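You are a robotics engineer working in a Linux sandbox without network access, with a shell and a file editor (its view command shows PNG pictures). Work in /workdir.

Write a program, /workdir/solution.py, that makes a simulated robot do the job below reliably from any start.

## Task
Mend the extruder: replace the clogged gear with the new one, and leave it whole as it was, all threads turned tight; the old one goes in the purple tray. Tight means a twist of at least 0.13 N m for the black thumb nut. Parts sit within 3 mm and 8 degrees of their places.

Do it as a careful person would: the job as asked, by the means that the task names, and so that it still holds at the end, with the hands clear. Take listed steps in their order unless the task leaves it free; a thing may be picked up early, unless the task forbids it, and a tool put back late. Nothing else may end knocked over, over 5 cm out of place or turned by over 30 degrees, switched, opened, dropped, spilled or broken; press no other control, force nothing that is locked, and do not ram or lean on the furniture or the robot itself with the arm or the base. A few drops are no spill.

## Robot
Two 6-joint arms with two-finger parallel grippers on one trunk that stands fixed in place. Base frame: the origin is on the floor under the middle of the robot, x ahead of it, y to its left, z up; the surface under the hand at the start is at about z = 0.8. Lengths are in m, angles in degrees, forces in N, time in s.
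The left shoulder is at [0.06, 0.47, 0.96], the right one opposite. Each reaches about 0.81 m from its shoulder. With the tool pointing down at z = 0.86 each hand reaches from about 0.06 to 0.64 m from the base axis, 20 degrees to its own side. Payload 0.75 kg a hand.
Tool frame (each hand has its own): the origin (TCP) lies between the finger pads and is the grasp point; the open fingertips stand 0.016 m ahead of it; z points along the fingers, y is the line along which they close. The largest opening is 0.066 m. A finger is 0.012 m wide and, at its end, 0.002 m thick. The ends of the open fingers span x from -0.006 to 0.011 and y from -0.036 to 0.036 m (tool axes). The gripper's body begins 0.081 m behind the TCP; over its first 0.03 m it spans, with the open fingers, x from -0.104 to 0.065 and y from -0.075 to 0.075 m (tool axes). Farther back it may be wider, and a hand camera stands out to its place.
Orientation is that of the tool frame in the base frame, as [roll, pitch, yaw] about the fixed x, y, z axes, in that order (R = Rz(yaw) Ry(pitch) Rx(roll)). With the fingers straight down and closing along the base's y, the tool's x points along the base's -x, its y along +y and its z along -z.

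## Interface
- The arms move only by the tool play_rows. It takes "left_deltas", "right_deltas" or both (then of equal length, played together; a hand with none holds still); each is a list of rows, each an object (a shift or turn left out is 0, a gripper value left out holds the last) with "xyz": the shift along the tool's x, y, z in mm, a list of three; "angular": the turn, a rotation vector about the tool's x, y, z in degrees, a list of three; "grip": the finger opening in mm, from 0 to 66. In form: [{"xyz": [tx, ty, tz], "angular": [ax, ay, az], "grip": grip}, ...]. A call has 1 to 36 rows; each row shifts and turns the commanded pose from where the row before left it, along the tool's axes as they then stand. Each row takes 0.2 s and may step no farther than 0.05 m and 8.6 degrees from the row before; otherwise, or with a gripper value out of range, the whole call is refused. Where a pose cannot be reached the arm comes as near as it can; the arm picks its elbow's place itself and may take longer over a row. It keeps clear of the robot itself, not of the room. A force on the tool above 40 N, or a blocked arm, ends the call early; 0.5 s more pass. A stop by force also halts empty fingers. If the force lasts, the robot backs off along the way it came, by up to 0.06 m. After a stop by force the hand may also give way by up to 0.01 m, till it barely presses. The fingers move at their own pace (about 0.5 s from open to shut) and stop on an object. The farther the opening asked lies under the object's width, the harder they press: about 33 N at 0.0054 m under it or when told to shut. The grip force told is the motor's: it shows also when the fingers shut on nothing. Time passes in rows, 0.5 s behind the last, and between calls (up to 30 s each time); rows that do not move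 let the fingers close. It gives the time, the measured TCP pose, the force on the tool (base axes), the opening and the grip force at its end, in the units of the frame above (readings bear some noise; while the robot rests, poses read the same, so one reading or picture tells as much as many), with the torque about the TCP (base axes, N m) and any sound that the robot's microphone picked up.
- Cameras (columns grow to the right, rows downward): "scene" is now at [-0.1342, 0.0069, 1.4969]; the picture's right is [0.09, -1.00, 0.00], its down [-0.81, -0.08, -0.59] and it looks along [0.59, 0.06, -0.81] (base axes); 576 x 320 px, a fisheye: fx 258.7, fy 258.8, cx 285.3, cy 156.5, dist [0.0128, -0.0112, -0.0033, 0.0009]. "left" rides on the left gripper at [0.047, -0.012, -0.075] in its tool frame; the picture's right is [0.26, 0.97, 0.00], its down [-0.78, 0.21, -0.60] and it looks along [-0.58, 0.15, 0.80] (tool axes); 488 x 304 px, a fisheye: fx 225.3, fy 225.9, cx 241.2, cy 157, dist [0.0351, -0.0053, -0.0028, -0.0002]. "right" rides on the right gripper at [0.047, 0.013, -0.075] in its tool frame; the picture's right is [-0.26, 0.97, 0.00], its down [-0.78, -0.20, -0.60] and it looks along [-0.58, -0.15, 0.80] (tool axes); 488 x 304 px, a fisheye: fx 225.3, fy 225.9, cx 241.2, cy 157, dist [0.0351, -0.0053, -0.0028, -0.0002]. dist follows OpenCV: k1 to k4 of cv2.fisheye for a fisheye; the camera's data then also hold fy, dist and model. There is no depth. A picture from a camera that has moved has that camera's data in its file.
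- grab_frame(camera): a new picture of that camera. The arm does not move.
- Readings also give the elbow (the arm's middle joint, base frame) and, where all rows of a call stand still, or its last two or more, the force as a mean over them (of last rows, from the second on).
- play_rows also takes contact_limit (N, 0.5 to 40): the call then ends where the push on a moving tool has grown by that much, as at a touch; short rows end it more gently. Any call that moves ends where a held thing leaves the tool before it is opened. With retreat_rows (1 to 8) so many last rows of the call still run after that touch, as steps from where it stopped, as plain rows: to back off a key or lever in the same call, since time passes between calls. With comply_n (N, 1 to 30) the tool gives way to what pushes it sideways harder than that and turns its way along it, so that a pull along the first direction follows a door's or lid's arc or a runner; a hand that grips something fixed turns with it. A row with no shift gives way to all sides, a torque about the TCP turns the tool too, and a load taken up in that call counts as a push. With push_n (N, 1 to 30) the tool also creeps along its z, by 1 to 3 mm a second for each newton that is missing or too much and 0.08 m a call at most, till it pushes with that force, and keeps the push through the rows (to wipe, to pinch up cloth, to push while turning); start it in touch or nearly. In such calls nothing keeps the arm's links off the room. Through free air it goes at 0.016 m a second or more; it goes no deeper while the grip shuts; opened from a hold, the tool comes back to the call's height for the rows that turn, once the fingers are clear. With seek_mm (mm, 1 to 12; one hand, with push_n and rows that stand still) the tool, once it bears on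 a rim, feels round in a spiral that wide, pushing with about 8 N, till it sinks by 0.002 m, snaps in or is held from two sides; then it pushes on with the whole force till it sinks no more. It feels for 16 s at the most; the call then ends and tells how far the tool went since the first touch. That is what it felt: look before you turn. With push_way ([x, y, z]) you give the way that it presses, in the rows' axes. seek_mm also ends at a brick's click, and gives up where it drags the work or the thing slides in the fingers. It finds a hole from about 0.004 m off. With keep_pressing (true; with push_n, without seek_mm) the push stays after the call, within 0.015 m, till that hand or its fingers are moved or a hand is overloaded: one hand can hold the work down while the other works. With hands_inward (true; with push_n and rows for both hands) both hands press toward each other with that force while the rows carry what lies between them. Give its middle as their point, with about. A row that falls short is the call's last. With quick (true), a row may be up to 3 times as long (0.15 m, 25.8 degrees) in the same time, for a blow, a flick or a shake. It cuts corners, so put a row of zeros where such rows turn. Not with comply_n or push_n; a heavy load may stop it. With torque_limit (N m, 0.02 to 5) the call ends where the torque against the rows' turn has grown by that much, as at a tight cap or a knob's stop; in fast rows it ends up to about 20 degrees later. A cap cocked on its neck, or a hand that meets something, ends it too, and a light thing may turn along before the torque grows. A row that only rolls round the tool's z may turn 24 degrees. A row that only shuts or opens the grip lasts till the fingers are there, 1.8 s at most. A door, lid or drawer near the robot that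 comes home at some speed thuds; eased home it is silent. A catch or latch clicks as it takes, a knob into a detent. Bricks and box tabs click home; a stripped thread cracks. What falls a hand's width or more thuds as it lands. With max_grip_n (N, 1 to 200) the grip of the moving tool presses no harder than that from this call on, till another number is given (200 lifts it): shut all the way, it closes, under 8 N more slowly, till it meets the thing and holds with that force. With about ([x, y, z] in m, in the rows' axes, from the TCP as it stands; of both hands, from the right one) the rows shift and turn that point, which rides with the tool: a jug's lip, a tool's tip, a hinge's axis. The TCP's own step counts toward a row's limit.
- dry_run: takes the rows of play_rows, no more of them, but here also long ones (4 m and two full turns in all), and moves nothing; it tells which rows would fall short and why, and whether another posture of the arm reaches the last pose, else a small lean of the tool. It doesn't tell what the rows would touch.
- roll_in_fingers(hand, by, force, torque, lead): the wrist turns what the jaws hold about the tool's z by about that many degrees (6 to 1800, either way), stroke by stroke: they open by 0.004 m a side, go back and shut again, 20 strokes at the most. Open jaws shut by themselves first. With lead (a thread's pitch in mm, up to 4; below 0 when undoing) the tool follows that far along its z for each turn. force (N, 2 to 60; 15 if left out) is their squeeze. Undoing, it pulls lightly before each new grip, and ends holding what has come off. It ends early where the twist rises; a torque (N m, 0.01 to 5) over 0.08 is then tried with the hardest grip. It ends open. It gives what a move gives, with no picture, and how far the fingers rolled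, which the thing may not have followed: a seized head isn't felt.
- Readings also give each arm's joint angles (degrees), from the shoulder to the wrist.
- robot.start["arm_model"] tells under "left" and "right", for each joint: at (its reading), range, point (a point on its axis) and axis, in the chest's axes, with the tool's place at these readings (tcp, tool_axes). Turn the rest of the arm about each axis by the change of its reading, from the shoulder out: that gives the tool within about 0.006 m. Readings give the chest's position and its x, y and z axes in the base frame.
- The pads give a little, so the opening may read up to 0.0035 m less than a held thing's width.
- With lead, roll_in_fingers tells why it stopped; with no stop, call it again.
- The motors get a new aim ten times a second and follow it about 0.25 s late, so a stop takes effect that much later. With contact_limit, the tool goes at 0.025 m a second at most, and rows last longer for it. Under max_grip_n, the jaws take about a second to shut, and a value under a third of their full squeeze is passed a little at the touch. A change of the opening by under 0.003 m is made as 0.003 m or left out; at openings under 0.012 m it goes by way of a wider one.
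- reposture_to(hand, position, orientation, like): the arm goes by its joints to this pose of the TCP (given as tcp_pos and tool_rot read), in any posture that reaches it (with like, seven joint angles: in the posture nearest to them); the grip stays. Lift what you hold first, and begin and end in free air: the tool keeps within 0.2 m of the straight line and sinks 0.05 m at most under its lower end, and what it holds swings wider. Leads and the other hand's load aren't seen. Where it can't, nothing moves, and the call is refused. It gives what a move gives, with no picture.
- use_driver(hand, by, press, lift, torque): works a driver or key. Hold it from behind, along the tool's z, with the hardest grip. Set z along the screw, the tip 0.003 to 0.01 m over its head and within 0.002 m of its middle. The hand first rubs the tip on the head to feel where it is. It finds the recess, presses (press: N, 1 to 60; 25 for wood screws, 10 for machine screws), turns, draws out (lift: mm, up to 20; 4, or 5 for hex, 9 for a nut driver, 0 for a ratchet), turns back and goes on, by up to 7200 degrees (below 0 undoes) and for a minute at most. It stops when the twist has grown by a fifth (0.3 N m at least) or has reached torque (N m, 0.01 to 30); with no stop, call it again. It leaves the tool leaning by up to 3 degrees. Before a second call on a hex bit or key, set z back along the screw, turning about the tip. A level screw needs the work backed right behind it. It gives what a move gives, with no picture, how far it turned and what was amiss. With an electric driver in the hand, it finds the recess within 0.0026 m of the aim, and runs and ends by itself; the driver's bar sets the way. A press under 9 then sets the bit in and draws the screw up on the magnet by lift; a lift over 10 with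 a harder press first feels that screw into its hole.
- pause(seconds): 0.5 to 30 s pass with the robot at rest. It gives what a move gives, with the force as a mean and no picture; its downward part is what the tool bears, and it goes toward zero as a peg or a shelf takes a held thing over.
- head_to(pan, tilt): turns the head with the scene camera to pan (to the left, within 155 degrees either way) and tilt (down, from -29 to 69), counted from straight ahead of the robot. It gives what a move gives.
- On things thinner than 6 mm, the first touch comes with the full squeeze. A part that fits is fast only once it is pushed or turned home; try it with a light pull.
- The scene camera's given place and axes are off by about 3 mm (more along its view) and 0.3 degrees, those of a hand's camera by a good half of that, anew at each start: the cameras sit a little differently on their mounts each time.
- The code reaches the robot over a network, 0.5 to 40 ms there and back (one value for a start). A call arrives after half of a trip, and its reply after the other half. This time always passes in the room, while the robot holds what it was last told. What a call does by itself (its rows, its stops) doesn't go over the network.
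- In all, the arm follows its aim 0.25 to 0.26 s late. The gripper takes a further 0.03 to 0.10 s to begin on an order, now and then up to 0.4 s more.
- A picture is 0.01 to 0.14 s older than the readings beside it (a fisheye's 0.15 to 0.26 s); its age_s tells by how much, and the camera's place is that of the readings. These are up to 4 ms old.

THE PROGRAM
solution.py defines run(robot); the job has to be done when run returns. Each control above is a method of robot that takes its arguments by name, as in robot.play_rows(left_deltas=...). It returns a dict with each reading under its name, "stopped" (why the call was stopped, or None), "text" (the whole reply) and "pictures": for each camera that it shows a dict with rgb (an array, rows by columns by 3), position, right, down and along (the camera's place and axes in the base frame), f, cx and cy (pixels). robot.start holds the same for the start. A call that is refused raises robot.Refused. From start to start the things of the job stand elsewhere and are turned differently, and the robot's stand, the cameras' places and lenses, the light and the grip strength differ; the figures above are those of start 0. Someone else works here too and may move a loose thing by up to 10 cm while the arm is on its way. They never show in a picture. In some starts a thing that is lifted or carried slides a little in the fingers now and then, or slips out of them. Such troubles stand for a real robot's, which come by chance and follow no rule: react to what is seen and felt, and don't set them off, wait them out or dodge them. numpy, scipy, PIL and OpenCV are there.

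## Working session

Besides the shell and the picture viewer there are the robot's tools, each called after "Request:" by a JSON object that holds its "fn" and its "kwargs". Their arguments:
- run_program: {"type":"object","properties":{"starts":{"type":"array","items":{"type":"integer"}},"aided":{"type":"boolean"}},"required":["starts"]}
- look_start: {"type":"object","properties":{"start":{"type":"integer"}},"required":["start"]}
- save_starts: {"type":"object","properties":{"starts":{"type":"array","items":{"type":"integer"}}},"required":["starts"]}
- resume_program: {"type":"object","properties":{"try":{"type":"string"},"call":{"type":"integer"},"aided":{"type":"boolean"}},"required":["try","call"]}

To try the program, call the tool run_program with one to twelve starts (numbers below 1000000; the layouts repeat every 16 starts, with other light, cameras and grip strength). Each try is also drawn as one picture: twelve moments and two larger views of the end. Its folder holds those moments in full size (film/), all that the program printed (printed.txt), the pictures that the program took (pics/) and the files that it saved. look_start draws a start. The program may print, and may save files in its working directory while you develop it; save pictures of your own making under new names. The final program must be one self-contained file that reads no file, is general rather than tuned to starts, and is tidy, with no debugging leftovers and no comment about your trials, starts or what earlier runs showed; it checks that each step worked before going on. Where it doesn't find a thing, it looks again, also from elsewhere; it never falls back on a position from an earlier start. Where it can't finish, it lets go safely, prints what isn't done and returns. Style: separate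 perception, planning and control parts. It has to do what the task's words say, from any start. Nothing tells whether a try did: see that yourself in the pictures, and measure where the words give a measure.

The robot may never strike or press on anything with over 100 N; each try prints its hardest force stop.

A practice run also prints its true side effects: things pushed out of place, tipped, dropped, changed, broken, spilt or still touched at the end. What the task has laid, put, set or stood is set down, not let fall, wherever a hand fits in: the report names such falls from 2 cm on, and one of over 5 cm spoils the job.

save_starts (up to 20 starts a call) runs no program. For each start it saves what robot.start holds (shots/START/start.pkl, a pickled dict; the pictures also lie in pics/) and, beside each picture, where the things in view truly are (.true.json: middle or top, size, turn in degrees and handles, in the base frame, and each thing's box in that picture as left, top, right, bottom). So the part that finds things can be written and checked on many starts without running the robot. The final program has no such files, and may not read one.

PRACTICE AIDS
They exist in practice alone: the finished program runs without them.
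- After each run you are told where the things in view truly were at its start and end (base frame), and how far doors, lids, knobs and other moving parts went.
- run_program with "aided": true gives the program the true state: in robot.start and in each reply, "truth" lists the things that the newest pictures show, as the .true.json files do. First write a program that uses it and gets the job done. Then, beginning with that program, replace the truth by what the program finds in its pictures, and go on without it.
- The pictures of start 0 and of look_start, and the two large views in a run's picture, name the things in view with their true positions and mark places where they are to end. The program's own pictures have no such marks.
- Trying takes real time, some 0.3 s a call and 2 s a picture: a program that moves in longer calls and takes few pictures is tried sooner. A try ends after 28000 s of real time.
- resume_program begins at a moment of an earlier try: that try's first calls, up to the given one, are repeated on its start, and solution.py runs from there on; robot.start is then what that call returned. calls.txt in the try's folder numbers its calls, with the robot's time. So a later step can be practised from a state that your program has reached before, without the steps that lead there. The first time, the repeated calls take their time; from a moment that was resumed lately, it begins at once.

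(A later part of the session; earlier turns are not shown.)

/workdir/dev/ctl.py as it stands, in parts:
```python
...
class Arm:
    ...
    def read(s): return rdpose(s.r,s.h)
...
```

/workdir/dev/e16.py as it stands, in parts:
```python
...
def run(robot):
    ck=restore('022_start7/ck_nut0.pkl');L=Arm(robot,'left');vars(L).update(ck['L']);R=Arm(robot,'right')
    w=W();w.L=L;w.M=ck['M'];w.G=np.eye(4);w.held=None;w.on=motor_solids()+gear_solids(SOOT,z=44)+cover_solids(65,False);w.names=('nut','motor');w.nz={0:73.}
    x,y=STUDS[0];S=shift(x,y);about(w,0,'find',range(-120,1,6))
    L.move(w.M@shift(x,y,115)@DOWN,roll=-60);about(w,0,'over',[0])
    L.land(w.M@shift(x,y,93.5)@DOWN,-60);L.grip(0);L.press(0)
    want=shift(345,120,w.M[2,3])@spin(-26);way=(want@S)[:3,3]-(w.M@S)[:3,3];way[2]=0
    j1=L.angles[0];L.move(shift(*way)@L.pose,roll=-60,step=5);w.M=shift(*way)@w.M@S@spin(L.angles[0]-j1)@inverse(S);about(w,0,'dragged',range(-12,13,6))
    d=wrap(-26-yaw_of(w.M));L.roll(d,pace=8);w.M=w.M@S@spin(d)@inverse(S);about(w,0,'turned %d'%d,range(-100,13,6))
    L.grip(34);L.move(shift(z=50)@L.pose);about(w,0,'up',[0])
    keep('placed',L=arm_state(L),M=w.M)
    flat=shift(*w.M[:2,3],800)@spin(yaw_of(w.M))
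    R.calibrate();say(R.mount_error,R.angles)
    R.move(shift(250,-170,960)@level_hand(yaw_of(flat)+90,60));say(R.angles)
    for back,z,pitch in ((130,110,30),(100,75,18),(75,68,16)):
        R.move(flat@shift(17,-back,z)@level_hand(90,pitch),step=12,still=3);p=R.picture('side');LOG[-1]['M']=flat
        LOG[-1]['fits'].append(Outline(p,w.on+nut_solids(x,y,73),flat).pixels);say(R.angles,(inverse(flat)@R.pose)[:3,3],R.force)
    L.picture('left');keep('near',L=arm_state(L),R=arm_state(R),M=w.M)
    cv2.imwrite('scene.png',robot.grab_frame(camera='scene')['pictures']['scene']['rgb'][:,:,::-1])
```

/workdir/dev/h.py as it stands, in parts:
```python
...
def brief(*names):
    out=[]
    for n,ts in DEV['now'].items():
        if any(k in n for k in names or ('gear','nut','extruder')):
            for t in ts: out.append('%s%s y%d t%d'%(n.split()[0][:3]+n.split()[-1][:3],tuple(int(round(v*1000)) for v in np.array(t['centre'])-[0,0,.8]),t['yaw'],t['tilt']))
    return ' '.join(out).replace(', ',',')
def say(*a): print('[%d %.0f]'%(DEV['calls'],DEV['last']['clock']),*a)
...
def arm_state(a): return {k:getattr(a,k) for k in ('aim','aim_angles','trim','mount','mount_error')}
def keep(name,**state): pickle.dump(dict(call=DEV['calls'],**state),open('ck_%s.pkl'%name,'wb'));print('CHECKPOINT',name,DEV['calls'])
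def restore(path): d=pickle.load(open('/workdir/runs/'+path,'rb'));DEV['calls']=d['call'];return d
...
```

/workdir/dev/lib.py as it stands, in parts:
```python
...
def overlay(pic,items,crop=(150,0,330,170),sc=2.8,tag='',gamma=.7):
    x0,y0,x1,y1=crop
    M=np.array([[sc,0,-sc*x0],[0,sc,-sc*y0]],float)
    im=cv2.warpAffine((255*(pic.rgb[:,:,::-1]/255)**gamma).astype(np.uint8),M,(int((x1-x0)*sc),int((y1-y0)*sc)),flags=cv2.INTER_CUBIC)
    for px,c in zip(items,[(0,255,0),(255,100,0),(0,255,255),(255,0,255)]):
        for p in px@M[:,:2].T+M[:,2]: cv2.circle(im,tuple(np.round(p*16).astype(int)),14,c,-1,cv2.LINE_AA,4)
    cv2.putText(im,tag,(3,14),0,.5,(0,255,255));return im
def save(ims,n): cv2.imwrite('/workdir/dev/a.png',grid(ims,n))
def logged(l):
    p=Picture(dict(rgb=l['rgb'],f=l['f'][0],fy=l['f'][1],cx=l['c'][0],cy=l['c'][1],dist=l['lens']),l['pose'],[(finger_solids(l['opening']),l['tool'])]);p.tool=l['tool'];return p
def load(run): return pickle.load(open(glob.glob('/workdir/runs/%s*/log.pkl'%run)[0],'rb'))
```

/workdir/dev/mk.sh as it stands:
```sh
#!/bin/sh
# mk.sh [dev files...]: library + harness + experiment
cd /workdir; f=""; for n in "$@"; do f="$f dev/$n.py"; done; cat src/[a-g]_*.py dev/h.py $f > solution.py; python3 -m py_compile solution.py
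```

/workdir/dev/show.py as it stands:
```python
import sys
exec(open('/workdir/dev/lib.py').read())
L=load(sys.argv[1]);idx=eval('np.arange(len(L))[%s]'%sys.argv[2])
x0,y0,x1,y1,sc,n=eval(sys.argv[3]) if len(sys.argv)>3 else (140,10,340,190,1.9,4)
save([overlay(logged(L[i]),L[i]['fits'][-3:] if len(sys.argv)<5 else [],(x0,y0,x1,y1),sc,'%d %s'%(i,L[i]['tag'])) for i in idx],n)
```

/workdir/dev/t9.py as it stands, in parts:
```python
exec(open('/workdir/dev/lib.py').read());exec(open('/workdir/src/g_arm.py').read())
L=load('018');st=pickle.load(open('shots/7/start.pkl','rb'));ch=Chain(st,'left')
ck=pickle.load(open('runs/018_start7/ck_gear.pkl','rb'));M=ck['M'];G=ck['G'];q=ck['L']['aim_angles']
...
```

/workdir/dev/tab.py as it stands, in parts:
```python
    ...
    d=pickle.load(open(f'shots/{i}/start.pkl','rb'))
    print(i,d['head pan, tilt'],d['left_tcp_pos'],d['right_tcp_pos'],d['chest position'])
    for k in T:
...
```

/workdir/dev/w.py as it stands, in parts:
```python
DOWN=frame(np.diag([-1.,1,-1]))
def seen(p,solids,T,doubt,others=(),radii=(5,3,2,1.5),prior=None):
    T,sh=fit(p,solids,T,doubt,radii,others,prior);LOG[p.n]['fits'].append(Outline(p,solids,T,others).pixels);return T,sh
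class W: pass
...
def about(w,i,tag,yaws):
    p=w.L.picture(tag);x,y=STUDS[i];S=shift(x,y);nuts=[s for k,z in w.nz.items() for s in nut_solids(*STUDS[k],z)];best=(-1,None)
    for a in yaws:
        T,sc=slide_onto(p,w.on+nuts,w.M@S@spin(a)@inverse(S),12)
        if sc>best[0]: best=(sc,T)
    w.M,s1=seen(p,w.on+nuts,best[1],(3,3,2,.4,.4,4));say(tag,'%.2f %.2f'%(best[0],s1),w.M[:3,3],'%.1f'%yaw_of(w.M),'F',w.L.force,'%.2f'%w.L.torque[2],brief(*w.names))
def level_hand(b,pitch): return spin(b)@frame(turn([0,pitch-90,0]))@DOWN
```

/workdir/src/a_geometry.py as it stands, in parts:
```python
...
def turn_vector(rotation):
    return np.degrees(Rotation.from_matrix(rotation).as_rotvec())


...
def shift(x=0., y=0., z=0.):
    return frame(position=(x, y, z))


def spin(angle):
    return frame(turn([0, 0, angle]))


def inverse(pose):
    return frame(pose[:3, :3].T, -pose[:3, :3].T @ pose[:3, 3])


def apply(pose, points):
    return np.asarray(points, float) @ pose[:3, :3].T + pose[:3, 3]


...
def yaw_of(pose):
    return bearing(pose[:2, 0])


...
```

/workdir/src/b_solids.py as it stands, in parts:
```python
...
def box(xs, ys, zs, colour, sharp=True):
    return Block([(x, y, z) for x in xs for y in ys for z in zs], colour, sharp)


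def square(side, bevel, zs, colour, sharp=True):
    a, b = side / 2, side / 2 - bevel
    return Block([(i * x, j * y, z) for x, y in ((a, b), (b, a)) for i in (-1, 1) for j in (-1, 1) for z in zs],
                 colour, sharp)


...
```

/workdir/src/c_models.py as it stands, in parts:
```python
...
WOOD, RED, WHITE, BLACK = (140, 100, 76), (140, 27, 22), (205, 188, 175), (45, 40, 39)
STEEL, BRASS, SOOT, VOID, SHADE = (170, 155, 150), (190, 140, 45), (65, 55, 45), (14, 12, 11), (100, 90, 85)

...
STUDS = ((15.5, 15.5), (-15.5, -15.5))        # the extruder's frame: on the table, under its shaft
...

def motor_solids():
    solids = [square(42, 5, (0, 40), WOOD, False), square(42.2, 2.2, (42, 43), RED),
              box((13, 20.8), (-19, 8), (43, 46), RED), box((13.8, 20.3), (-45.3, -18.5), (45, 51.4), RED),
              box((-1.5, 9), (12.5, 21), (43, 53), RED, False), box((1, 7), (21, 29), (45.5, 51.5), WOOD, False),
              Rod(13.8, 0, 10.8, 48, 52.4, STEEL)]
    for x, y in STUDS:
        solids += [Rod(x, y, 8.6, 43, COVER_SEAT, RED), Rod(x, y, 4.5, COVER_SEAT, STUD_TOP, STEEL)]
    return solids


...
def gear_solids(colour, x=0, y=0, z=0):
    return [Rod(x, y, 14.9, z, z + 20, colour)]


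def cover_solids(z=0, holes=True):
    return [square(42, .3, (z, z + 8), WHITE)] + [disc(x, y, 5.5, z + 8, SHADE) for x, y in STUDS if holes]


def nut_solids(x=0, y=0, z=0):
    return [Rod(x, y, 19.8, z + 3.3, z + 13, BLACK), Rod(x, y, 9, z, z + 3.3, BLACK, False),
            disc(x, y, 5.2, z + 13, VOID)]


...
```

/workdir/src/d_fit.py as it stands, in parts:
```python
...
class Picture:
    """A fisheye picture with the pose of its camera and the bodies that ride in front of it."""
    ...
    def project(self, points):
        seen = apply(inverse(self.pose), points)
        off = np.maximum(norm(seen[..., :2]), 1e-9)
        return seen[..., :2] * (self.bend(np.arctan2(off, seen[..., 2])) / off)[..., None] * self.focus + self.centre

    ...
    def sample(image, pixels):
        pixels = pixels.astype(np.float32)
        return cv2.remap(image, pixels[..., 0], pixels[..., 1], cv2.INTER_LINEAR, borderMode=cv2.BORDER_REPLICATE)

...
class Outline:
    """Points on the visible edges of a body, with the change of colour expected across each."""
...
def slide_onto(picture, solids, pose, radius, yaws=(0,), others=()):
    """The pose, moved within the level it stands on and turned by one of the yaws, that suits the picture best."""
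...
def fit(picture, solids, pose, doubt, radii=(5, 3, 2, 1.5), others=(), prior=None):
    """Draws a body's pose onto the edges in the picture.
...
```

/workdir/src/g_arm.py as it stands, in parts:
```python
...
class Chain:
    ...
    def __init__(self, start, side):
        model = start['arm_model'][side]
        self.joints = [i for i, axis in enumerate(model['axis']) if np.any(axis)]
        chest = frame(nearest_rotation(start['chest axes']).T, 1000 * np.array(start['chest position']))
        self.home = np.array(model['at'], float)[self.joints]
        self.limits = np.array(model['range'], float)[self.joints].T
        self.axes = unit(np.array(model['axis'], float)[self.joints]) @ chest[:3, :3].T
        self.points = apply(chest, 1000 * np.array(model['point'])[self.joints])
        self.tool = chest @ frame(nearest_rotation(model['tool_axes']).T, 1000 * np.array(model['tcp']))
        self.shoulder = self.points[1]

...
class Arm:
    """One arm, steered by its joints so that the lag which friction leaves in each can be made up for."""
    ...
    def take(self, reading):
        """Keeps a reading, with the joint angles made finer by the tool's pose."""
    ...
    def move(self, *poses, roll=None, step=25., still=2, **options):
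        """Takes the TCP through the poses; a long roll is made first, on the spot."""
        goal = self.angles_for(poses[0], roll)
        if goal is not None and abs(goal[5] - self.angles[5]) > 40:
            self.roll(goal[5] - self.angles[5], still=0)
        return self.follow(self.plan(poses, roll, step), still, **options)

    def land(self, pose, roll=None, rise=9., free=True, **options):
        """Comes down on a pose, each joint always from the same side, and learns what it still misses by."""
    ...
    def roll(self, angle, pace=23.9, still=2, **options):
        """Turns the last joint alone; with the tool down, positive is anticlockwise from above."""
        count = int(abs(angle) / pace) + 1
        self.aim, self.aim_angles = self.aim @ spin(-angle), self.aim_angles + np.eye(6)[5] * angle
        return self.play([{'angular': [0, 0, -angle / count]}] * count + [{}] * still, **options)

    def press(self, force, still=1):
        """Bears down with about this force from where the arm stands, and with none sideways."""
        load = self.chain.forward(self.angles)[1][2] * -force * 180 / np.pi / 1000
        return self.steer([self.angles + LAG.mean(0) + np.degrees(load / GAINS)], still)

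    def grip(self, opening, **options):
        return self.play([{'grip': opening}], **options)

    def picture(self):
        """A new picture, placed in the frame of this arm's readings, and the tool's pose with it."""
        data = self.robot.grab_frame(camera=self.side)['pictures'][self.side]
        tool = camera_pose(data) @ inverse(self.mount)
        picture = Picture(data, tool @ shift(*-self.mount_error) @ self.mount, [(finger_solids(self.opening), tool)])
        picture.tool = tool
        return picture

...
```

Request:
{"fn": "resume_program", "kwargs": {"try": "022_start7", "call": 465, "aided": true}}

```text
start 7: the program ran to its end; ended at 570 s after 25 calls; force stops 0; side effects: none; picture: runs/023_start7/film.png
truly, at the start (base frame, m): extruder motor middle [0.354, 0.109, 0.839], turned -31.0 degrees; new gear middle [0.233, -0.148, 0.81], turned -144.0 degrees; extruder cover middle [0.358, 0.116, 0.869], turned -31.0 degrees; black thumb nut middle [0.337, 0.111, 0.88], turned -31.0 degrees; black thumb nut middle [0.38, 0.122, 0.88], turned -31.0 degrees; worn tray top [0.343, -0.149, 0.804], turned 158.0 degrees; purple tray middle [0.343, -0.149, 0.811], turned 158.0 degrees; sanding block middle [0.54, -0.1, 0.815], turned -75.0 degrees; grey printed cover middle [0.525, 0.06, 0.815], turned -90.0 degrees; hex key middle [0.62, 0.04, 0.802], turned -85.0 degrees; purple misprint middle [0.56, 0.2, 0.818], turned -90.0 degrees; green misprint middle [0.58, 0.145, 0.817], turned -90.0 degrees; scrap mill crank middle [0.68, 0.363, 0.935], turned to 0.0 degrees (shut 0.0, open 360.0); orange printed mount middle [0.69, 0.03, 0.81], turned -90.0 degrees; steel parts dish middle [0.72, -0.08, 0.821], turned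 -90.0 degrees; kitchen scale middle [0.65, -0.28, 0.809], turned -90.0 degrees
truly, at the end (base frame, m): extruder motor middle [0.34, 0.115, 0.839], turned -19.0 degrees; extruder cover middle [0.343, 0.123, 0.869], turned -19.0 degrees; black thumb nut middle [0.382, 0.223, 0.806], turned 122.0 degrees; black thumb nut middle [0.362, 0.133, 0.88], turned 114.0 degrees; clogged gear middle [0.343, 0.123, 0.854], turned -24.0 degrees; purple tray middle [0.343, -0.149, 0.811], turned 158.0 degrees; grey printed cover middle [0.525, 0.06, 0.815], turned -90.0 degrees; purple misprint middle [0.56, 0.2, 0.818], turned -90.0 degrees; green misprint middle [0.58, 0.145, 0.817], turned -90.0 degrees; sanding block middle [0.54, -0.1, 0.815], turned -75.0 degrees; hex key middle [0.62, 0.04, 0.802], turned -85.0 degrees; brass insert of the orange mount middle [0.69, 0.03, 0.824], slid to 0.0 (shut 0.0, open 0.01); brass insert of the blue mount middle [0.71, 0.12, 0.824], slid to 0.0 (shut 0.0, open 0.01); orange printed mount middle [0.69, 0.03, 0.81], turned -90.0 degrees; blue printed mount middle [0.71, 0.12, 0.81], turned -90.0 degrees; scrap mill crank middle [0.68, 0.363, 0.935], turned to 0.0 degrees (shut 0.0, open 360.0)
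truly, parts that move: scrap mill crank turns from 0 (shut) to 360 (open) degrees: 0 at the start, 0 to 0 on the way, 0 at the end; kitchen scale tare button slides from 0 (shut) to 2 (open) mm: -0 at the start, -0 to -0 on the way, -0 at the end; brass insert of the blue mount slides from 0 (shut) to 10 (open) mm: 0 at the start, 0 to 0 on the way, 0 at the end; scrap mill drawer slides from 0 (shut) to 85 (open) mm: 0 at the start, 0 to 0 on the way, 0 at the end; brass insert of the orange mount slides from 0 (shut) to 10 (open) mm: 0 at the start, 0 to 0 on the way, 0 at the end
[466 542] find 0.95 0.92 [371.1 165.1 799. ] -132.5 F [ 0.2  0.4 -1.8] 0.02 extmot(358,175,39) y-124 t0 blanut(382,223,6) y122 t0 blanut(370,148,80) y9 t0
[469 545] over 0.96 0.89 [370.2 167.8 799.3] -132.3 F [-0.4 -0.2  2.7] -0.06 extmot(358,175,39) y-124 t0 blanut(382,223,6) y122 t0 blanut(370,148,80) y9 t0
[475 551] dragged 0.77 0.75 [366.5 154.4 799.7] -135.6 F [-2.6  5.   0.4] -0.04 extmot(356,163,40) y-127 t2 blanut(382,223,6) y122 t0 blanut(365,135,80) y6 t2
[477 555] turned 109 0.84 0.77 [341.9 121.7 800.1] -28.3 F [-3.   3.8 -0.1] -0.04 extmot(341,115,40) y-19 t2 blanut(382,223,6) y122 t0 blanut(365,132,80) y114 t2
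[480 558] up 0.97 0.95 [341.3 122.1 800.5] -28.2 F [ 0.5  0.4 -2.4] 0.02 extmot(340,115,39) y-19 t0 blanut(382,223,6) y122 t0 blanut(362,133,80) y114 t0
CHECKPOINT placed 480
[481 558] [ 0.4  2.3 -1.1] [ 31.6  -9.3 101.6   0.8  86.7  31.2]
[482 561] [ 56.1 -13.9 130.    4.   34.1  10. ]
[484 566] [ 64.1  17.3 119.4   8.9 -16.4   3.4] [  20.1 -131.3  108.8] [-1.7 -3.   0.8]
[486 568] [ 64.1  30.2 116.9   3.1 -38.8   1.4] [  16.  -100.1   74.4] [-2.1 -2.9  2.1]
[488 570] [ 63.7  34.7 111.2   3.6 -39.4   1.4] [ 20.9 -75.3  67.5] [-1.9 -3.2  2.1]
CHECKPOINT near 489
```

```bash
cd /workdir && python3 - <<'E'
exec(open('/workdir/dev/lib.py').read())
L=load('023');ims=[overlay(logged(L[i]),L[i]['fits'][-1:],(0,0,488,304),1.55,'%d %s'%(i,L[i]['tag'])) for i in (6,7,8,9)]
save(ims,2)
E
```

```text
(no output)
```

View /workdir/dev/a.png

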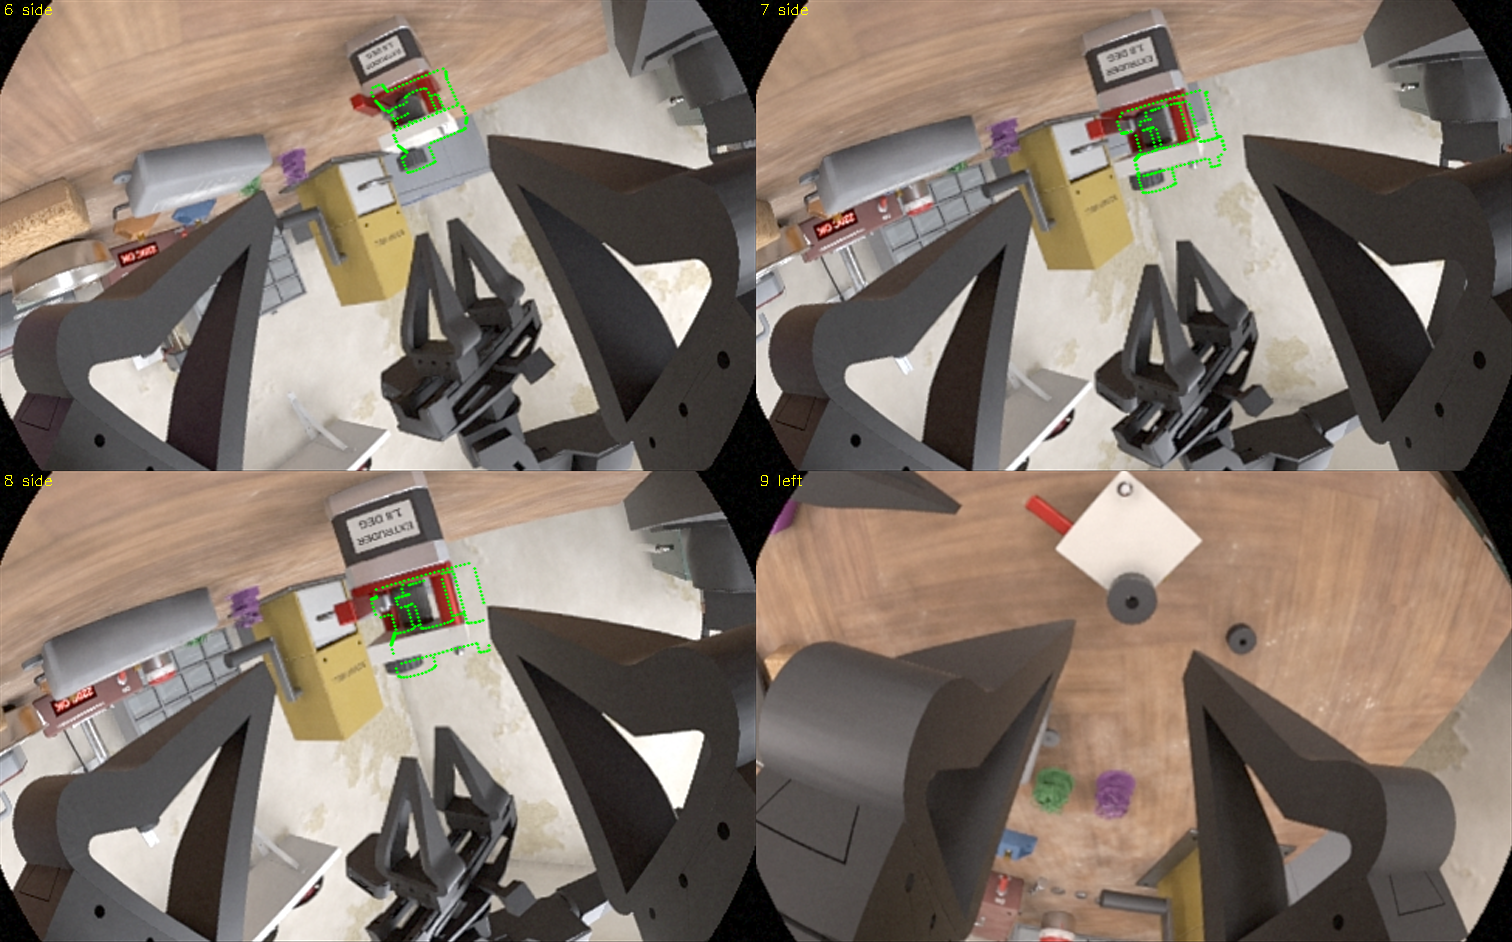

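```bash
cd /workdir && cat > dev/t12.py <<'E'
exec(open('/workdir/dev/lib.py').read())
L=load('023');on=motor_solids()+gear_solids(SOOT,z=44)+cover_solids(65,False)+nut_solids(15.5,15.5,73);ims=[]
for i in (6,8):
    p=logged(L[i]);T=L[i]['M']@spin(8)
    T,sc=slide_onto(p,on,T,30,range(-8,9,4));T,sh=fit(p,on,T,(8,8,8,4,8,5),(6,4,3,2,1.5));print(sc,sh,T[:3,3],turn_vector(T[:3,:3]),inverse(T)@p.pose[:,3])
    xs,zs=np.meshgrid(np.arange(-30,30,.1),np.arange(90,-5,-.125));px=p.project(apply(T,np.stack([xs,0*xs-21,zs],-1)))
    im=np.ascontiguousarray(Picture.sample(p.rgb,px)[:,:,::-1].astype(np.uint8))
    for z in range(0,90,5): cv2.line(im,(0,(90-z)*8),(25,(90-z)*8),(0,255,0));cv2.putText(im,str(z),(25,(90-z)*8+4),0,.4,(0,255,0))
    for x in range(-25,30,5): cv2.line(im,((x+30)*10,745),((x+30)*10,760),(0,255,0));cv2.putText(im,str(x),((x+30)*10-8,742),0,.4,(0,255,0))
    ims.append(im)
    for n,(x,z) in dict(cap=(0,37),band=(0,30),label=(-12,14),base=(0,4)).items(): print(n,Picture.sample(p.rgb,p.project(apply(T,[[[x,-21,z]]]))))
o=overlay(p,[Outline(p,on,T).pixels],(190,0,310,152),5);ims.append(o);save(ims,3)
E
python3 dev/t12.py
```

```text
0.9036843137824176 0.768313365601623 [345.53 117.77 799.37] [ -0.02   0.91 -20.42] [ -35.66 -211.91  107.78    1.  ]
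cap [[[143.1  119.24 109.24]]]
band [[[35.41 28.45 25.95]]]
label [[[130.53 124.52 119.05]]]
base [[[100.96  81.97  73.43]]]
0.7518703734734627 0.5280590853798702 [347.83 120.45 798.85] [ -0.63   1.51 -20.32] [ -22.34 -159.38   42.56    1.  ]
cap [[[146.69 127.84 126.21]]]
band [[[42.59 34.44 33.06]]]
label [[[164.07 155.16 150.67]]]
base [[[129.29 109.61 101.18]]]
```

View /workdir/dev/a.png

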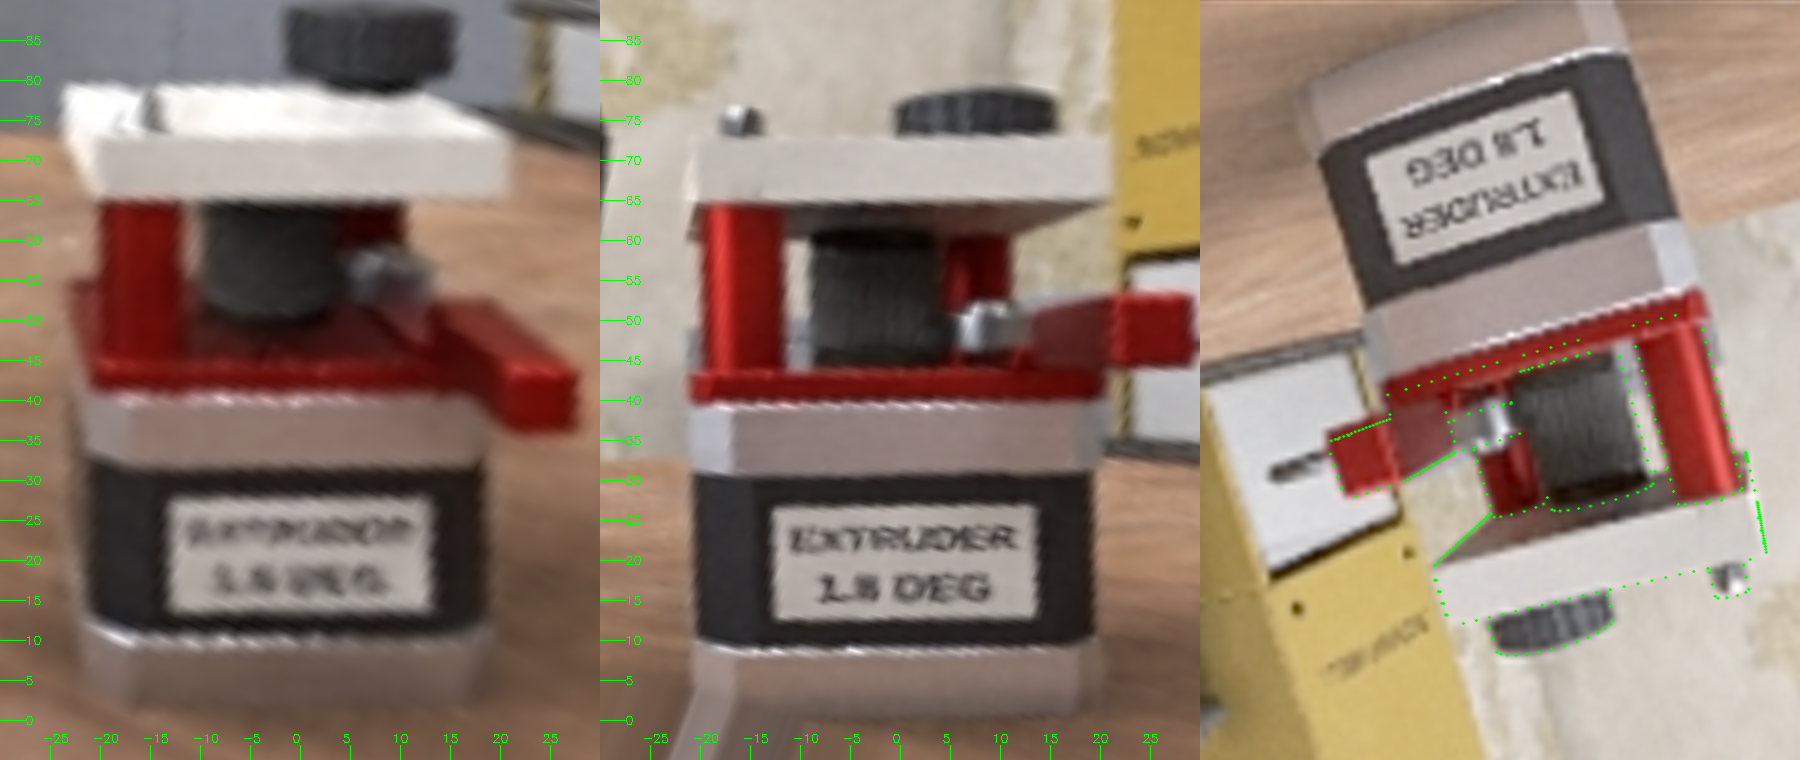

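```bash
cd /workdir && python3 - <<'E'
s=open('src/c_models.py').read()
s=s.replace('''def motor_solids():
    solids = [square(42, 5, (0, 40), WOOD, False), square(42.2, 2.2, (42, 43), RED),
              box((13, 20.8), (-19, 8), (43, 46), RED), box((13.8, 20.3), (-45.3, -18.5), (45, 51.4), RED),
''','''def motor_solids(flank=False):
    """The motor with its drive, as it shows from above or, with its flank, from the side."""
    if flank:
        solids = [square(42, 4, (0, 9), ALLOY, False), square(41, 4, (9, 31), BLACK), square(42, 4, (31, 40), ALLOY, False),
                  box((-13, 13), (-20.7, -20.5), (13, 27), WHITE), square(42, 2.2, (40, 43.8), RED)]
    else:
        solids = [square(42, 5, (0, 40), WOOD, False), square(42.2, 2.2, (42, 43), RED)]
    solids += [box((13, 20.8), (-19, 8), (43, 46), RED), box((13.8, 20.3), (-45.3, -18.5), (45, 51.4), RED),
''').replace("STEEL, BRASS,","ALLOY = (145, 128, 122)\nSTEEL, BRASS,")
open('src/c_models.py','w').write(s)
E
cat > dev/e17.py <<'E'
@guarded
def run(robot):
    ck=restore('023_start7/ck_near.pkl');L=Arm(robot,'left');vars(L).update(ck['L']);R=Arm(robot,'right');vars(R).update(ck['R'])
    w=W();w.L=L;w.M=ck['M'];w.G=np.eye(4);w.held=None;w.on=motor_solids()+gear_solids(SOOT,z=44)+cover_solids(65,False);w.names=('nut','motor');w.nz={0:73.}
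    x,y=STUDS[0];side=motor_solids(True)+gear_solids(SOOT,z=44)+cover_solids(65,False)+nut_solids(x,y,73)
    N=shift(*w.M[:2,3],800)@spin(yaw_of(w.M));R.grip(34)
    def rlook(tag,search=False):
        nonlocal N
        p=R.picture(tag)
        if search: N,sc=slide_onto(p,side,N,35,range(-12,13,4))
        N,sh=seen(p,side,N,(8,8,8,4,8,5) if search else (3,3,3,1,1,2),radii=(6,4,3,2,1.5));rel=inverse(N)@p.tool
        say(tag,'%.2f'%sh,N[:3,3],turn_vector(N[:3,:3]),'tcp',rel[:3,3],turn_vector(rel[:3,:3]@level_hand(90,16)[:3,:3].T),R.opening,'F',R.force,R.torque*100,brief('motor'))
    rlook('first',True)
    for back,z in ((62,60),(48,56),(39,53.5),(39,53.5)):
        T=N@shift(17,-back,z)@level_hand(90,16);R.move(shift(*R.trim)@T,step=6,still=3);R.trim+=.7*(T[:3,3]-R.pose[:3,3]);rlook('near')
    R.grip(0);rlook('gripped');R.press(0);rlook('relaxed')
    L.move(w.M@shift(x,y,120)@spin(90+50)@DOWN);about(w,0,'over',[0])
    L.land(w.M@shift(x,y,93.5)@spin(90+50)@DOWN);about(w,0,'at',[0]);L.grip(0);L.press(5)
    keep('held',L=arm_state(L),R=arm_state(R),M=w.M,N=N);j0=L.angles[5]
    for k in range(24):
        L.roll(-5,still=3);R.take(DEV['last']);t=L.torque[2];a=L.angles[5]-j0;lag=L.aim_angles[5]-L.angles[5]
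        print('%d a %.1f lag %.2f Tz %.3f'%(5*k+5,a,lag,t),'F',L.force,'RT',R.torque*100,R.force,R.opening,end=' ')
        if k%2: about(w,0,'t',[0])
        else: print()
    rlook('end')
E
dev/mk.sh w e17
```

```text
(no output)
```

Request:
{"fn": "resume_program", "kwargs": {"try": "023_start7", "call": 489, "aided": true}}

```text
start 7: the program ran to its end; ended at 624 s after 59 calls; force stops 0; side effects: extruder motor is still touched; extruder nut is still touched; picture: runs/024_start7/film.png
truly, at the start (base frame, m): extruder motor middle [0.354, 0.109, 0.839], turned -31.0 degrees; new gear middle [0.233, -0.148, 0.81], turned -144.0 degrees; extruder cover middle [0.358, 0.116, 0.869], turned -31.0 degrees; black thumb nut middle [0.337, 0.111, 0.88], turned -31.0 degrees; black thumb nut middle [0.38, 0.122, 0.88], turned -31.0 degrees; worn tray top [0.343, -0.149, 0.804], turned 158.0 degrees; purple tray middle [0.343, -0.149, 0.811], turned 158.0 degrees; sanding block middle [0.54, -0.1, 0.815], turned -75.0 degrees; grey printed cover middle [0.525, 0.06, 0.815], turned -90.0 degrees; hex key middle [0.62, 0.04, 0.802], turned -85.0 degrees; purple misprint middle [0.56, 0.2, 0.818], turned -90.0 degrees; green misprint middle [0.58, 0.145, 0.817], turned -90.0 degrees; scrap mill crank middle [0.68, 0.363, 0.935], turned to 0.0 degrees (shut 0.0, open 360.0); orange printed mount middle [0.69, 0.03, 0.81], turned -90.0 degrees; steel parts dish middle [0.72, -0.08, 0.821], turned -90.0 degrees; kitchen scale middle [0.65, -0.28, 0.809], turned -90.0 degrees
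truly, at the end (base frame, m): extruder motor middle [0.343, 0.113, 0.84], turned -14.0 degrees; extruder cover middle [0.345, 0.122, 0.87], turned -13.0 degrees; black thumb nut middle [0.382, 0.223, 0.806], turned 122.0 degrees; grey printed cover middle [0.525, 0.06, 0.815], turned -90.0 degrees; purple tray middle [0.343, -0.149, 0.811], turned 158.0 degrees; purple misprint middle [0.56, 0.2, 0.818], turned -90.0 degrees; green misprint middle [0.58, 0.145, 0.817], turned -90.0 degrees; sanding block middle [0.54, -0.1, 0.815], turned -75.0 degrees; hex key middle [0.62, 0.04, 0.802], turned -85.0 degrees; orange printed mount middle [0.69, 0.03, 0.81], turned -90.0 degrees; blue printed mount middle [0.71, 0.12, 0.81], turned -90.0 degrees; steel parts dish middle [0.72, -0.08, 0.821], turned -90.0 degrees; scrap mill crank middle [0.68, 0.363, 0.935], turned to 0.0 degrees (shut 0.0, open 360.0); scrap mill drawer middle [0.669, 0.39, 0.841], slid to 0.0 (shut 0.0, open 0.085)
truly, parts that move: scrap mill crank turns from 0 (shut) to 360 (open) degrees: 0 at the start, 0 to 0 on the way, 0 at the end; kitchen scale tare button slides from 0 (shut) to 2 (open) mm: -0 at the start, -0 to -0 on the way, -0 at the end; brass insert of the blue mount slides from 0 (shut) to 10 (open) mm: 0 at the start, 0 to 0 on the way, 0 at the end; scrap mill drawer slides from 0 (shut) to 85 (open) mm: 0 at the start, 0 to 0 on the way, 0 at the end; brass insert of the orange mount slides from 0 (shut) to 10 (open) mm: 0 at the start, 0 to 0 on the way, 0 at the end
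9] 0.21 extmot(338,115,40) y-13 t1 blanut(382,223,6) y122 t0 blanut(358,135,80) y91 t1
55 a -54.2 lag -0.75 Tz 0.200 F [ 0.4 -3.3  3.4] RT [  6.  16. -14.] [ 0.3  3.5 -0.4] 9.0 
60 a -59.4 lag -0.63 Tz 0.120 F [-0.4 -2.5  1.7] RT [ 7. 15. -3.] [1.1 2.8 0.6] 9.0 [529 607] t 0.85 0.79 [339.4 119.3 800.4] -22.3 F [-0.4 -2.5  1.7] 0.12 extmot(338,115,40) y-13 t1 blanut(382,223,6) y122 t0 blanut(358,135,80) y90 t1
65 a -64.2 lag -0.83 Tz 0.160 F [ 0.4 -4.4  2.9] RT [11. 21. -9.] [ 0.7  2.1 -1.4] 9.0 
70 a -69.2 lag -0.80 Tz 0.070 F [ 0.  -4.1  3. ] RT [15. 18. -6.] [ 0.2  3.4 -0.8] 9.0 [532 610] t 0.85 0.82 [339.6 118.9 800.3] -22.5 F [ 0.  -4.1  3. ] 0.07 extmot(338,115,40) y-14 t1 blanut(382,223,6) y122 t0 blanut(359,135,80) y90 t1
75 a -74.5 lag -0.53 Tz 0.070 F [ 0.4 -3.7  3.4] RT [12. 14. -6.] [ 1.5  3.8 -0.2] 9.0 
80 a -79.4 lag -0.57 Tz 0.110 F [-0.1 -5.   3.6] RT [10. 23. -9.] [ 0.9  3.  -1.4] 9.0 [535 612] t 0.85 0.79 [340.3 118.7 799.8] -22.7 F [-0.1 -5.   3.6] 0.11 extmot(339,114,40) y-14 t1 blanut(382,223,6) y122 t0 blanut(360,135,80) y89 t1
85 a -84.5 lag -0.50 Tz 0.090 F [-0.2 -4.   2.5] RT [  8.  24. -11.] [ 1.2  3.5 -1. ] 9.0 
90 a -89.5 lag -0.49 Tz 0.000 F [-0.8 -3.6  2.4] RT [ 4. 18. -2.] [ 0.9  3.4 -1.2] 9.0 [538 615] t 0.92 0.85 [341.5 117.3 799.5] -22.6 F [-0.8 -3.6  2.4] 0.00 extmot(341,113,40) y-14 t1 blanut(362,134,80) y89 t1
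95 a -94.2 lag -0.80 Tz 0.010 F [-1.  -3.4  4.5] RT [11. 19. -8.] [ 1.3  3.8 -0.7] 9.0 
   !! 540 stopped in row 4 (left hand): the held thing left the tool; the commanded pose is now the measured one []
100 a -99.4 lag 0.00 Tz -0.020 F [-1.6  1.1  0.2] RT [ 0.  6. -6.] [0.4 0.9 0.6] 9.0 [541 618] t 0.97 0.88 [343.  116.5 800.7] -22.5 F [-1.6  1.1  0.2] -0.02 extmot(342,113,40) y-14 t1
105 a -103.7 lag -0.67 Tz 0.060 F [-0.3  1.2  0.9] RT [3. 6. 1.] [0.3 1.5 0.5] 9.0 
110 a -108.7 lag -0.68 Tz 0.070 F [-0.2 -0.4  1. ] RT [ 9. 10. -2.] [-0.3  0.6 -0.5] 9.0 [544 621] t 0.97 0.93 [341.7 117.  800.7] -22.9 F [-0.2 -0.4  1. ] 0.07 extmot(342,113,40) y-14 t1
115 a -113.7 lag -0.69 Tz 0.040 F [ 0.  -1.7  1.3] RT [ 8.  7. -2.] [ 1.   1.7 -0.2] 9.0 
120 a -118.8 lag -0.56 Tz 0.060 F [-0.5 -0.7  2. ] RT [ 4. 11. -2.] [-1.1 -0.4 -0.9] 9.0 [547 624] t 1.00 0.98 [341.8 117.1 800.8] -22.9 F [-0.5 -0.7  2. ] 0.06 extmot(343,113,40) y-14 t1 blanut(382,223,6) y122 t0
[548 624] end 0.46 [345.6 119.8 800.8] [ -0.4   0.5 -14.2] tcp [ 20.8 -37.   53.4] [ -1.3 -23.1   0. ] 9.0 F [-1.1 -0.4 -0.9] [ 4. 11. -2.] extmot(343,113,40) y-14 t1
```

```bash
cd /workdir && cut -c1-220 runs/024_start7/printed.txt | sed 's/blanut/n/g;s/extmot/m/g' | head -21; python3 dev/show.py 024 "[4,5,6,-1,8,9,11,13,15,16,17,18]" "120,0,350,190,1.6,4"
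```

```text
[491 571] first 0.84 [348.  119.9 798.7] [ -0.8   1.1 -20.4] tcp [  3.4 -77.6  66.8] [ 1.   2.5 -9.1] 33.9 F [-2.1 -3.1  1.3] [ 2. -9.  2.] m(340,115,39) y-19 t0
[493 574] near 0.73 [349.6 119.4 799.5] [ -0.9   1.  -19.7] tcp [ 19.3 -62.4  55.8] [ -0.9 -24.3   6.3] 33.9 F [-2.8 -2.9  0.6] [ 4.  7. -2.] m(340,115,39) y-19 t0
[495 576] near 0.74 [350.4 121.6 800.1] [ -0.3   0.4 -20.9] tcp [ 21.6 -49.2  55. ] [ -1.2 -27.    9. ] 33.9 F [-1.7 -3.7  1.8] [ 8.  9. -3.] m(340,115,39) y-19 t0
[497 578] near 0.77 [349.8 122.  800.4] [  0.1   0.6 -20.4] tcp [ 19.  -37.8  53.4] [ -1.1 -22.2   5.8] 33.9 F [-2.  -4.5  1.3] [ 1. -9.  7.] m(340,115,39) y-19 t0
[499 580] near 0.71 [349.4 120.8 799.7] [ -0.5   0.6 -20.2] tcp [ 15.5 -37.2  53.4] [  0.2 -23.3   6.6] 33.9 F [0.5 1.  0.2] [-5.  8. -9.] m(340,115,39) y-19 t0
[501 581] gripped 0.90 [347.4 119.5 800.5] [ -0.   -0.2 -13.6] tcp [ 14.8 -36.7  53.4] [ -1.5 -22.6   0.2] 8.7 F [ 0.5 -0.3  2.8] [ -7.  16. -11.] m(338,114,39) y-12 t1
[503 582] relaxed 0.90 [347.3 119.8 800.2] [ -0.1  -0.1 -13.2] tcp [ 14.7 -37.   53.4] [ -1.8 -22.7  -0.1] 9.0 F [-1.  -0.7  0. ] [ 2. 18. 10.] m(338,114,39) y-12 t1
[506 585] over 0.63 0.82 [341.4 119.2 800.8] -21.1 F [ 0.2 -0.6  0.7] -0.07 m(339,114,39) y-12 t1 n(358,134,80) y121 t1
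[509 588] at 0.81 0.76 [341.1 119.3 800.1] -21.4 F [-0.2 -0.5  2.1] -0.04 m(339,114,39) y-12 t1 n(358,134,80) y121 t1
CHECKPOINT held 511
5 a -4.6 lag -0.40 Tz 0.100 F [ 2.4 -2.2  4. ] RT [ 1. 23.  2.] [0.1 0.5 0.3] 9.0 
10 a -9.4 lag -0.58 Tz 0.150 F [ 0.6 -2.8  4.6] RT [ 1. 18. -5.] [-0.2  0.3 -0.2] 9.0 [514 592] t 0.76 0.74 [341.  119.1 799.8] -21.2 F [ 0.6 -2.8  4.6] 0.15 m(339,114,39) y-12 t1 n(358,134,80) y112 t1
15 a -14.4 lag -0.58 Tz 0.160 F [ 2.1 -3.4  4.7] RT [ 9. 15. -6.] [-0.9  0.1  0.1] 9.0 
20 a -19.2 lag -0.82 Tz 0.230 F [ 1.  -2.5  1.4] RT [ 10.  11. -10.] [ 0.  -0.1 -0.1] 9.0 [517 595] t 0.78 0.77 [340.4 119.3 799.8] -21.7 F [ 1.  -2.5  1.4] 0.23 m(339,114,39) y-13 t1 n(358,134,80) y102 t1
25 a -24.4 lag -0.63 Tz 0.240 F [ 0.4 -3.2  2.3] RT [-3. 15. -7.] [-0.7  1.3 -0.1] 9.0 
30 a -29.4 lag -0.61 Tz 0.290 F [ 0.6 -2.   2.1] RT [-4. 22. -6.] [-0.3  0.4  0.2] 9.0 [520 598] t 0.77 0.68 [339.9 119.3 799.5] -22.0 F [ 0.6 -2.   2.1] 0.29 m(338,114,39) y-13 t1 n(358,134,80) y93 t1
35 a -34.2 lag -0.80 Tz 0.230 F [ 1.4 -1.6  1.2] RT [  1.  17. -12.] [-0.4  1.1  0.6] 9.0 
40 a -39.0 lag -1.00 Tz 0.220 F [ 0.9 -4.7  0.4] RT [  4.  25. -12.] [-0.6  1.1  0.2] 9.0 [523 601] t 0.81 0.77 [339.2 119.2 799.5] -22.1 F [ 0.9 -4.7  0.4] 0.22 m(338,114,40) y-13 t1 n(358,135,80) y92 t1
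45 a -44.0 lag -0.99 Tz 0.200 F [ 0.8 -2.7  1.8] RT [  4.  15. -12.] [ 0.2  1.9 -0.6] 9.0 
50 a -49.3 lag -0.74 Tz 0.210 F [ 0.8 -3.3  1.9] RT [  8.  15. -12.] [0.5 1.2 0.3] 9.0 [526 604] t 0.79 0.73 [339.4 119.1 800.1] -22.6 F [ 0.8 -3.3  1.9] 0.21 m(338,115,40) y-13 t1 n(382,223,6) y122 t0 n(3
55 a -54.2 lag -0.75 Tz 0.200 F [ 0.4 -3.3  3.4] RT [  6.  16. -14.] [ 0.3  3.5 -0.4] 9.0 
```

View /workdir/dev/a.png

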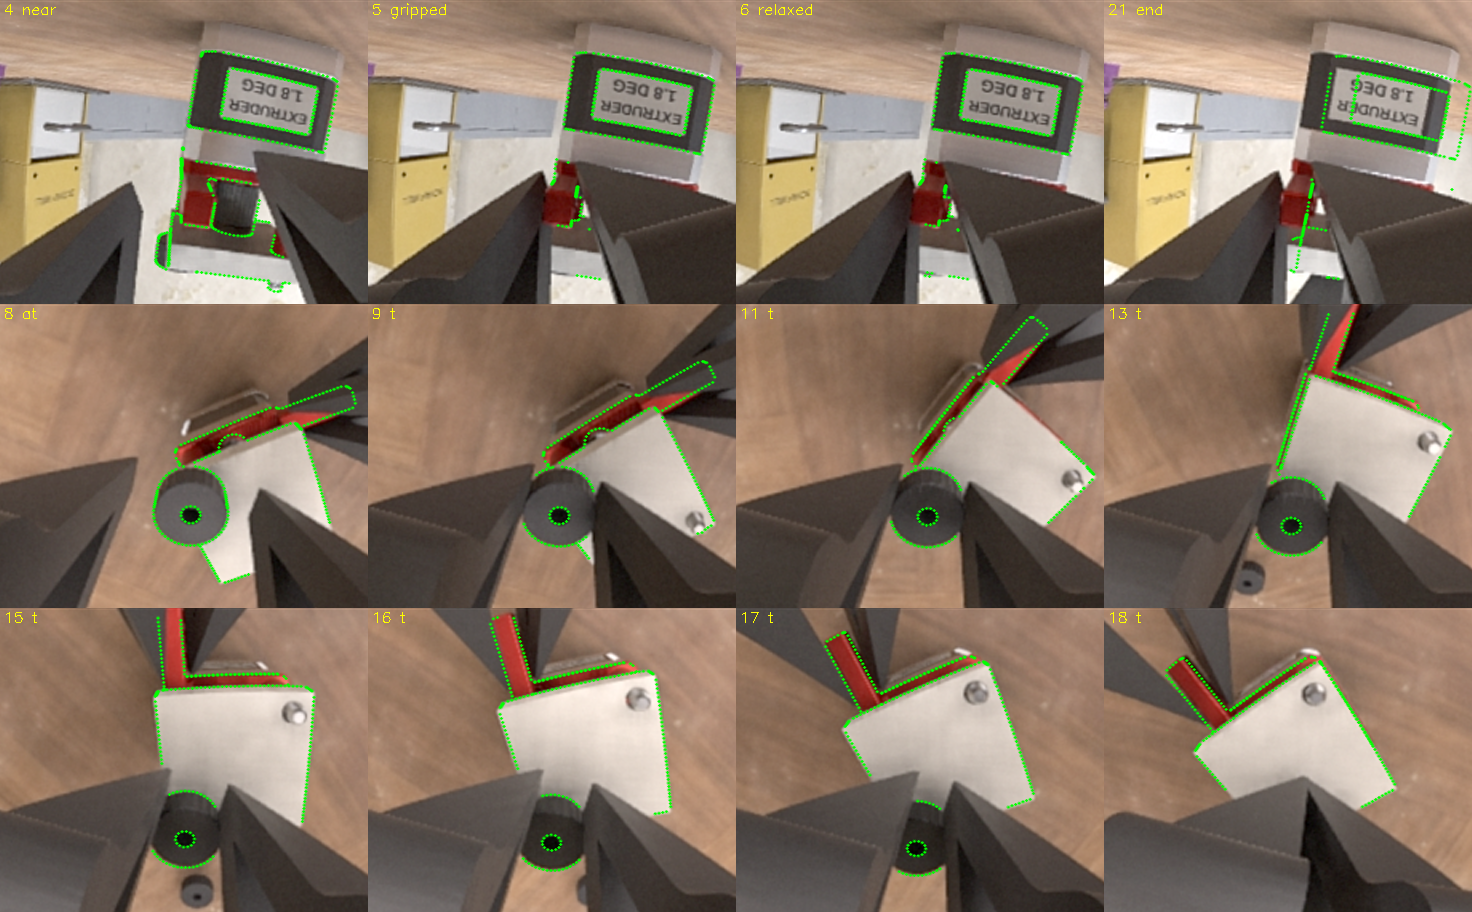

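```bash
cd /workdir
python3 - <<'E'
exec(open('/workdir/dev/lib.py').read())
st=pickle.load(open('shots/7/start.pkl','rb'))
for h in ('left','right'):
    m=st['arm_model'][h];print(h,np.array(m['axis'])[-1]@np.array(m['tool_axes'])[2])
ims=[]
for i in range(16):
    st=pickle.load(open('shots/%d/start.pkl'%i,'rb'));im=np.ascontiguousarray(st['pictures']['scene']['rgb'][:,:,::-1])[40:300,90:490].copy();cv2.putText(im,'%d %s'%(i,st['head pan, tilt']),(3,14),0,.5,(0,255,255));ims.append(im)
save(ims,4)
E
```

```text
left -0.99999389
right 0.9999553400000001
```

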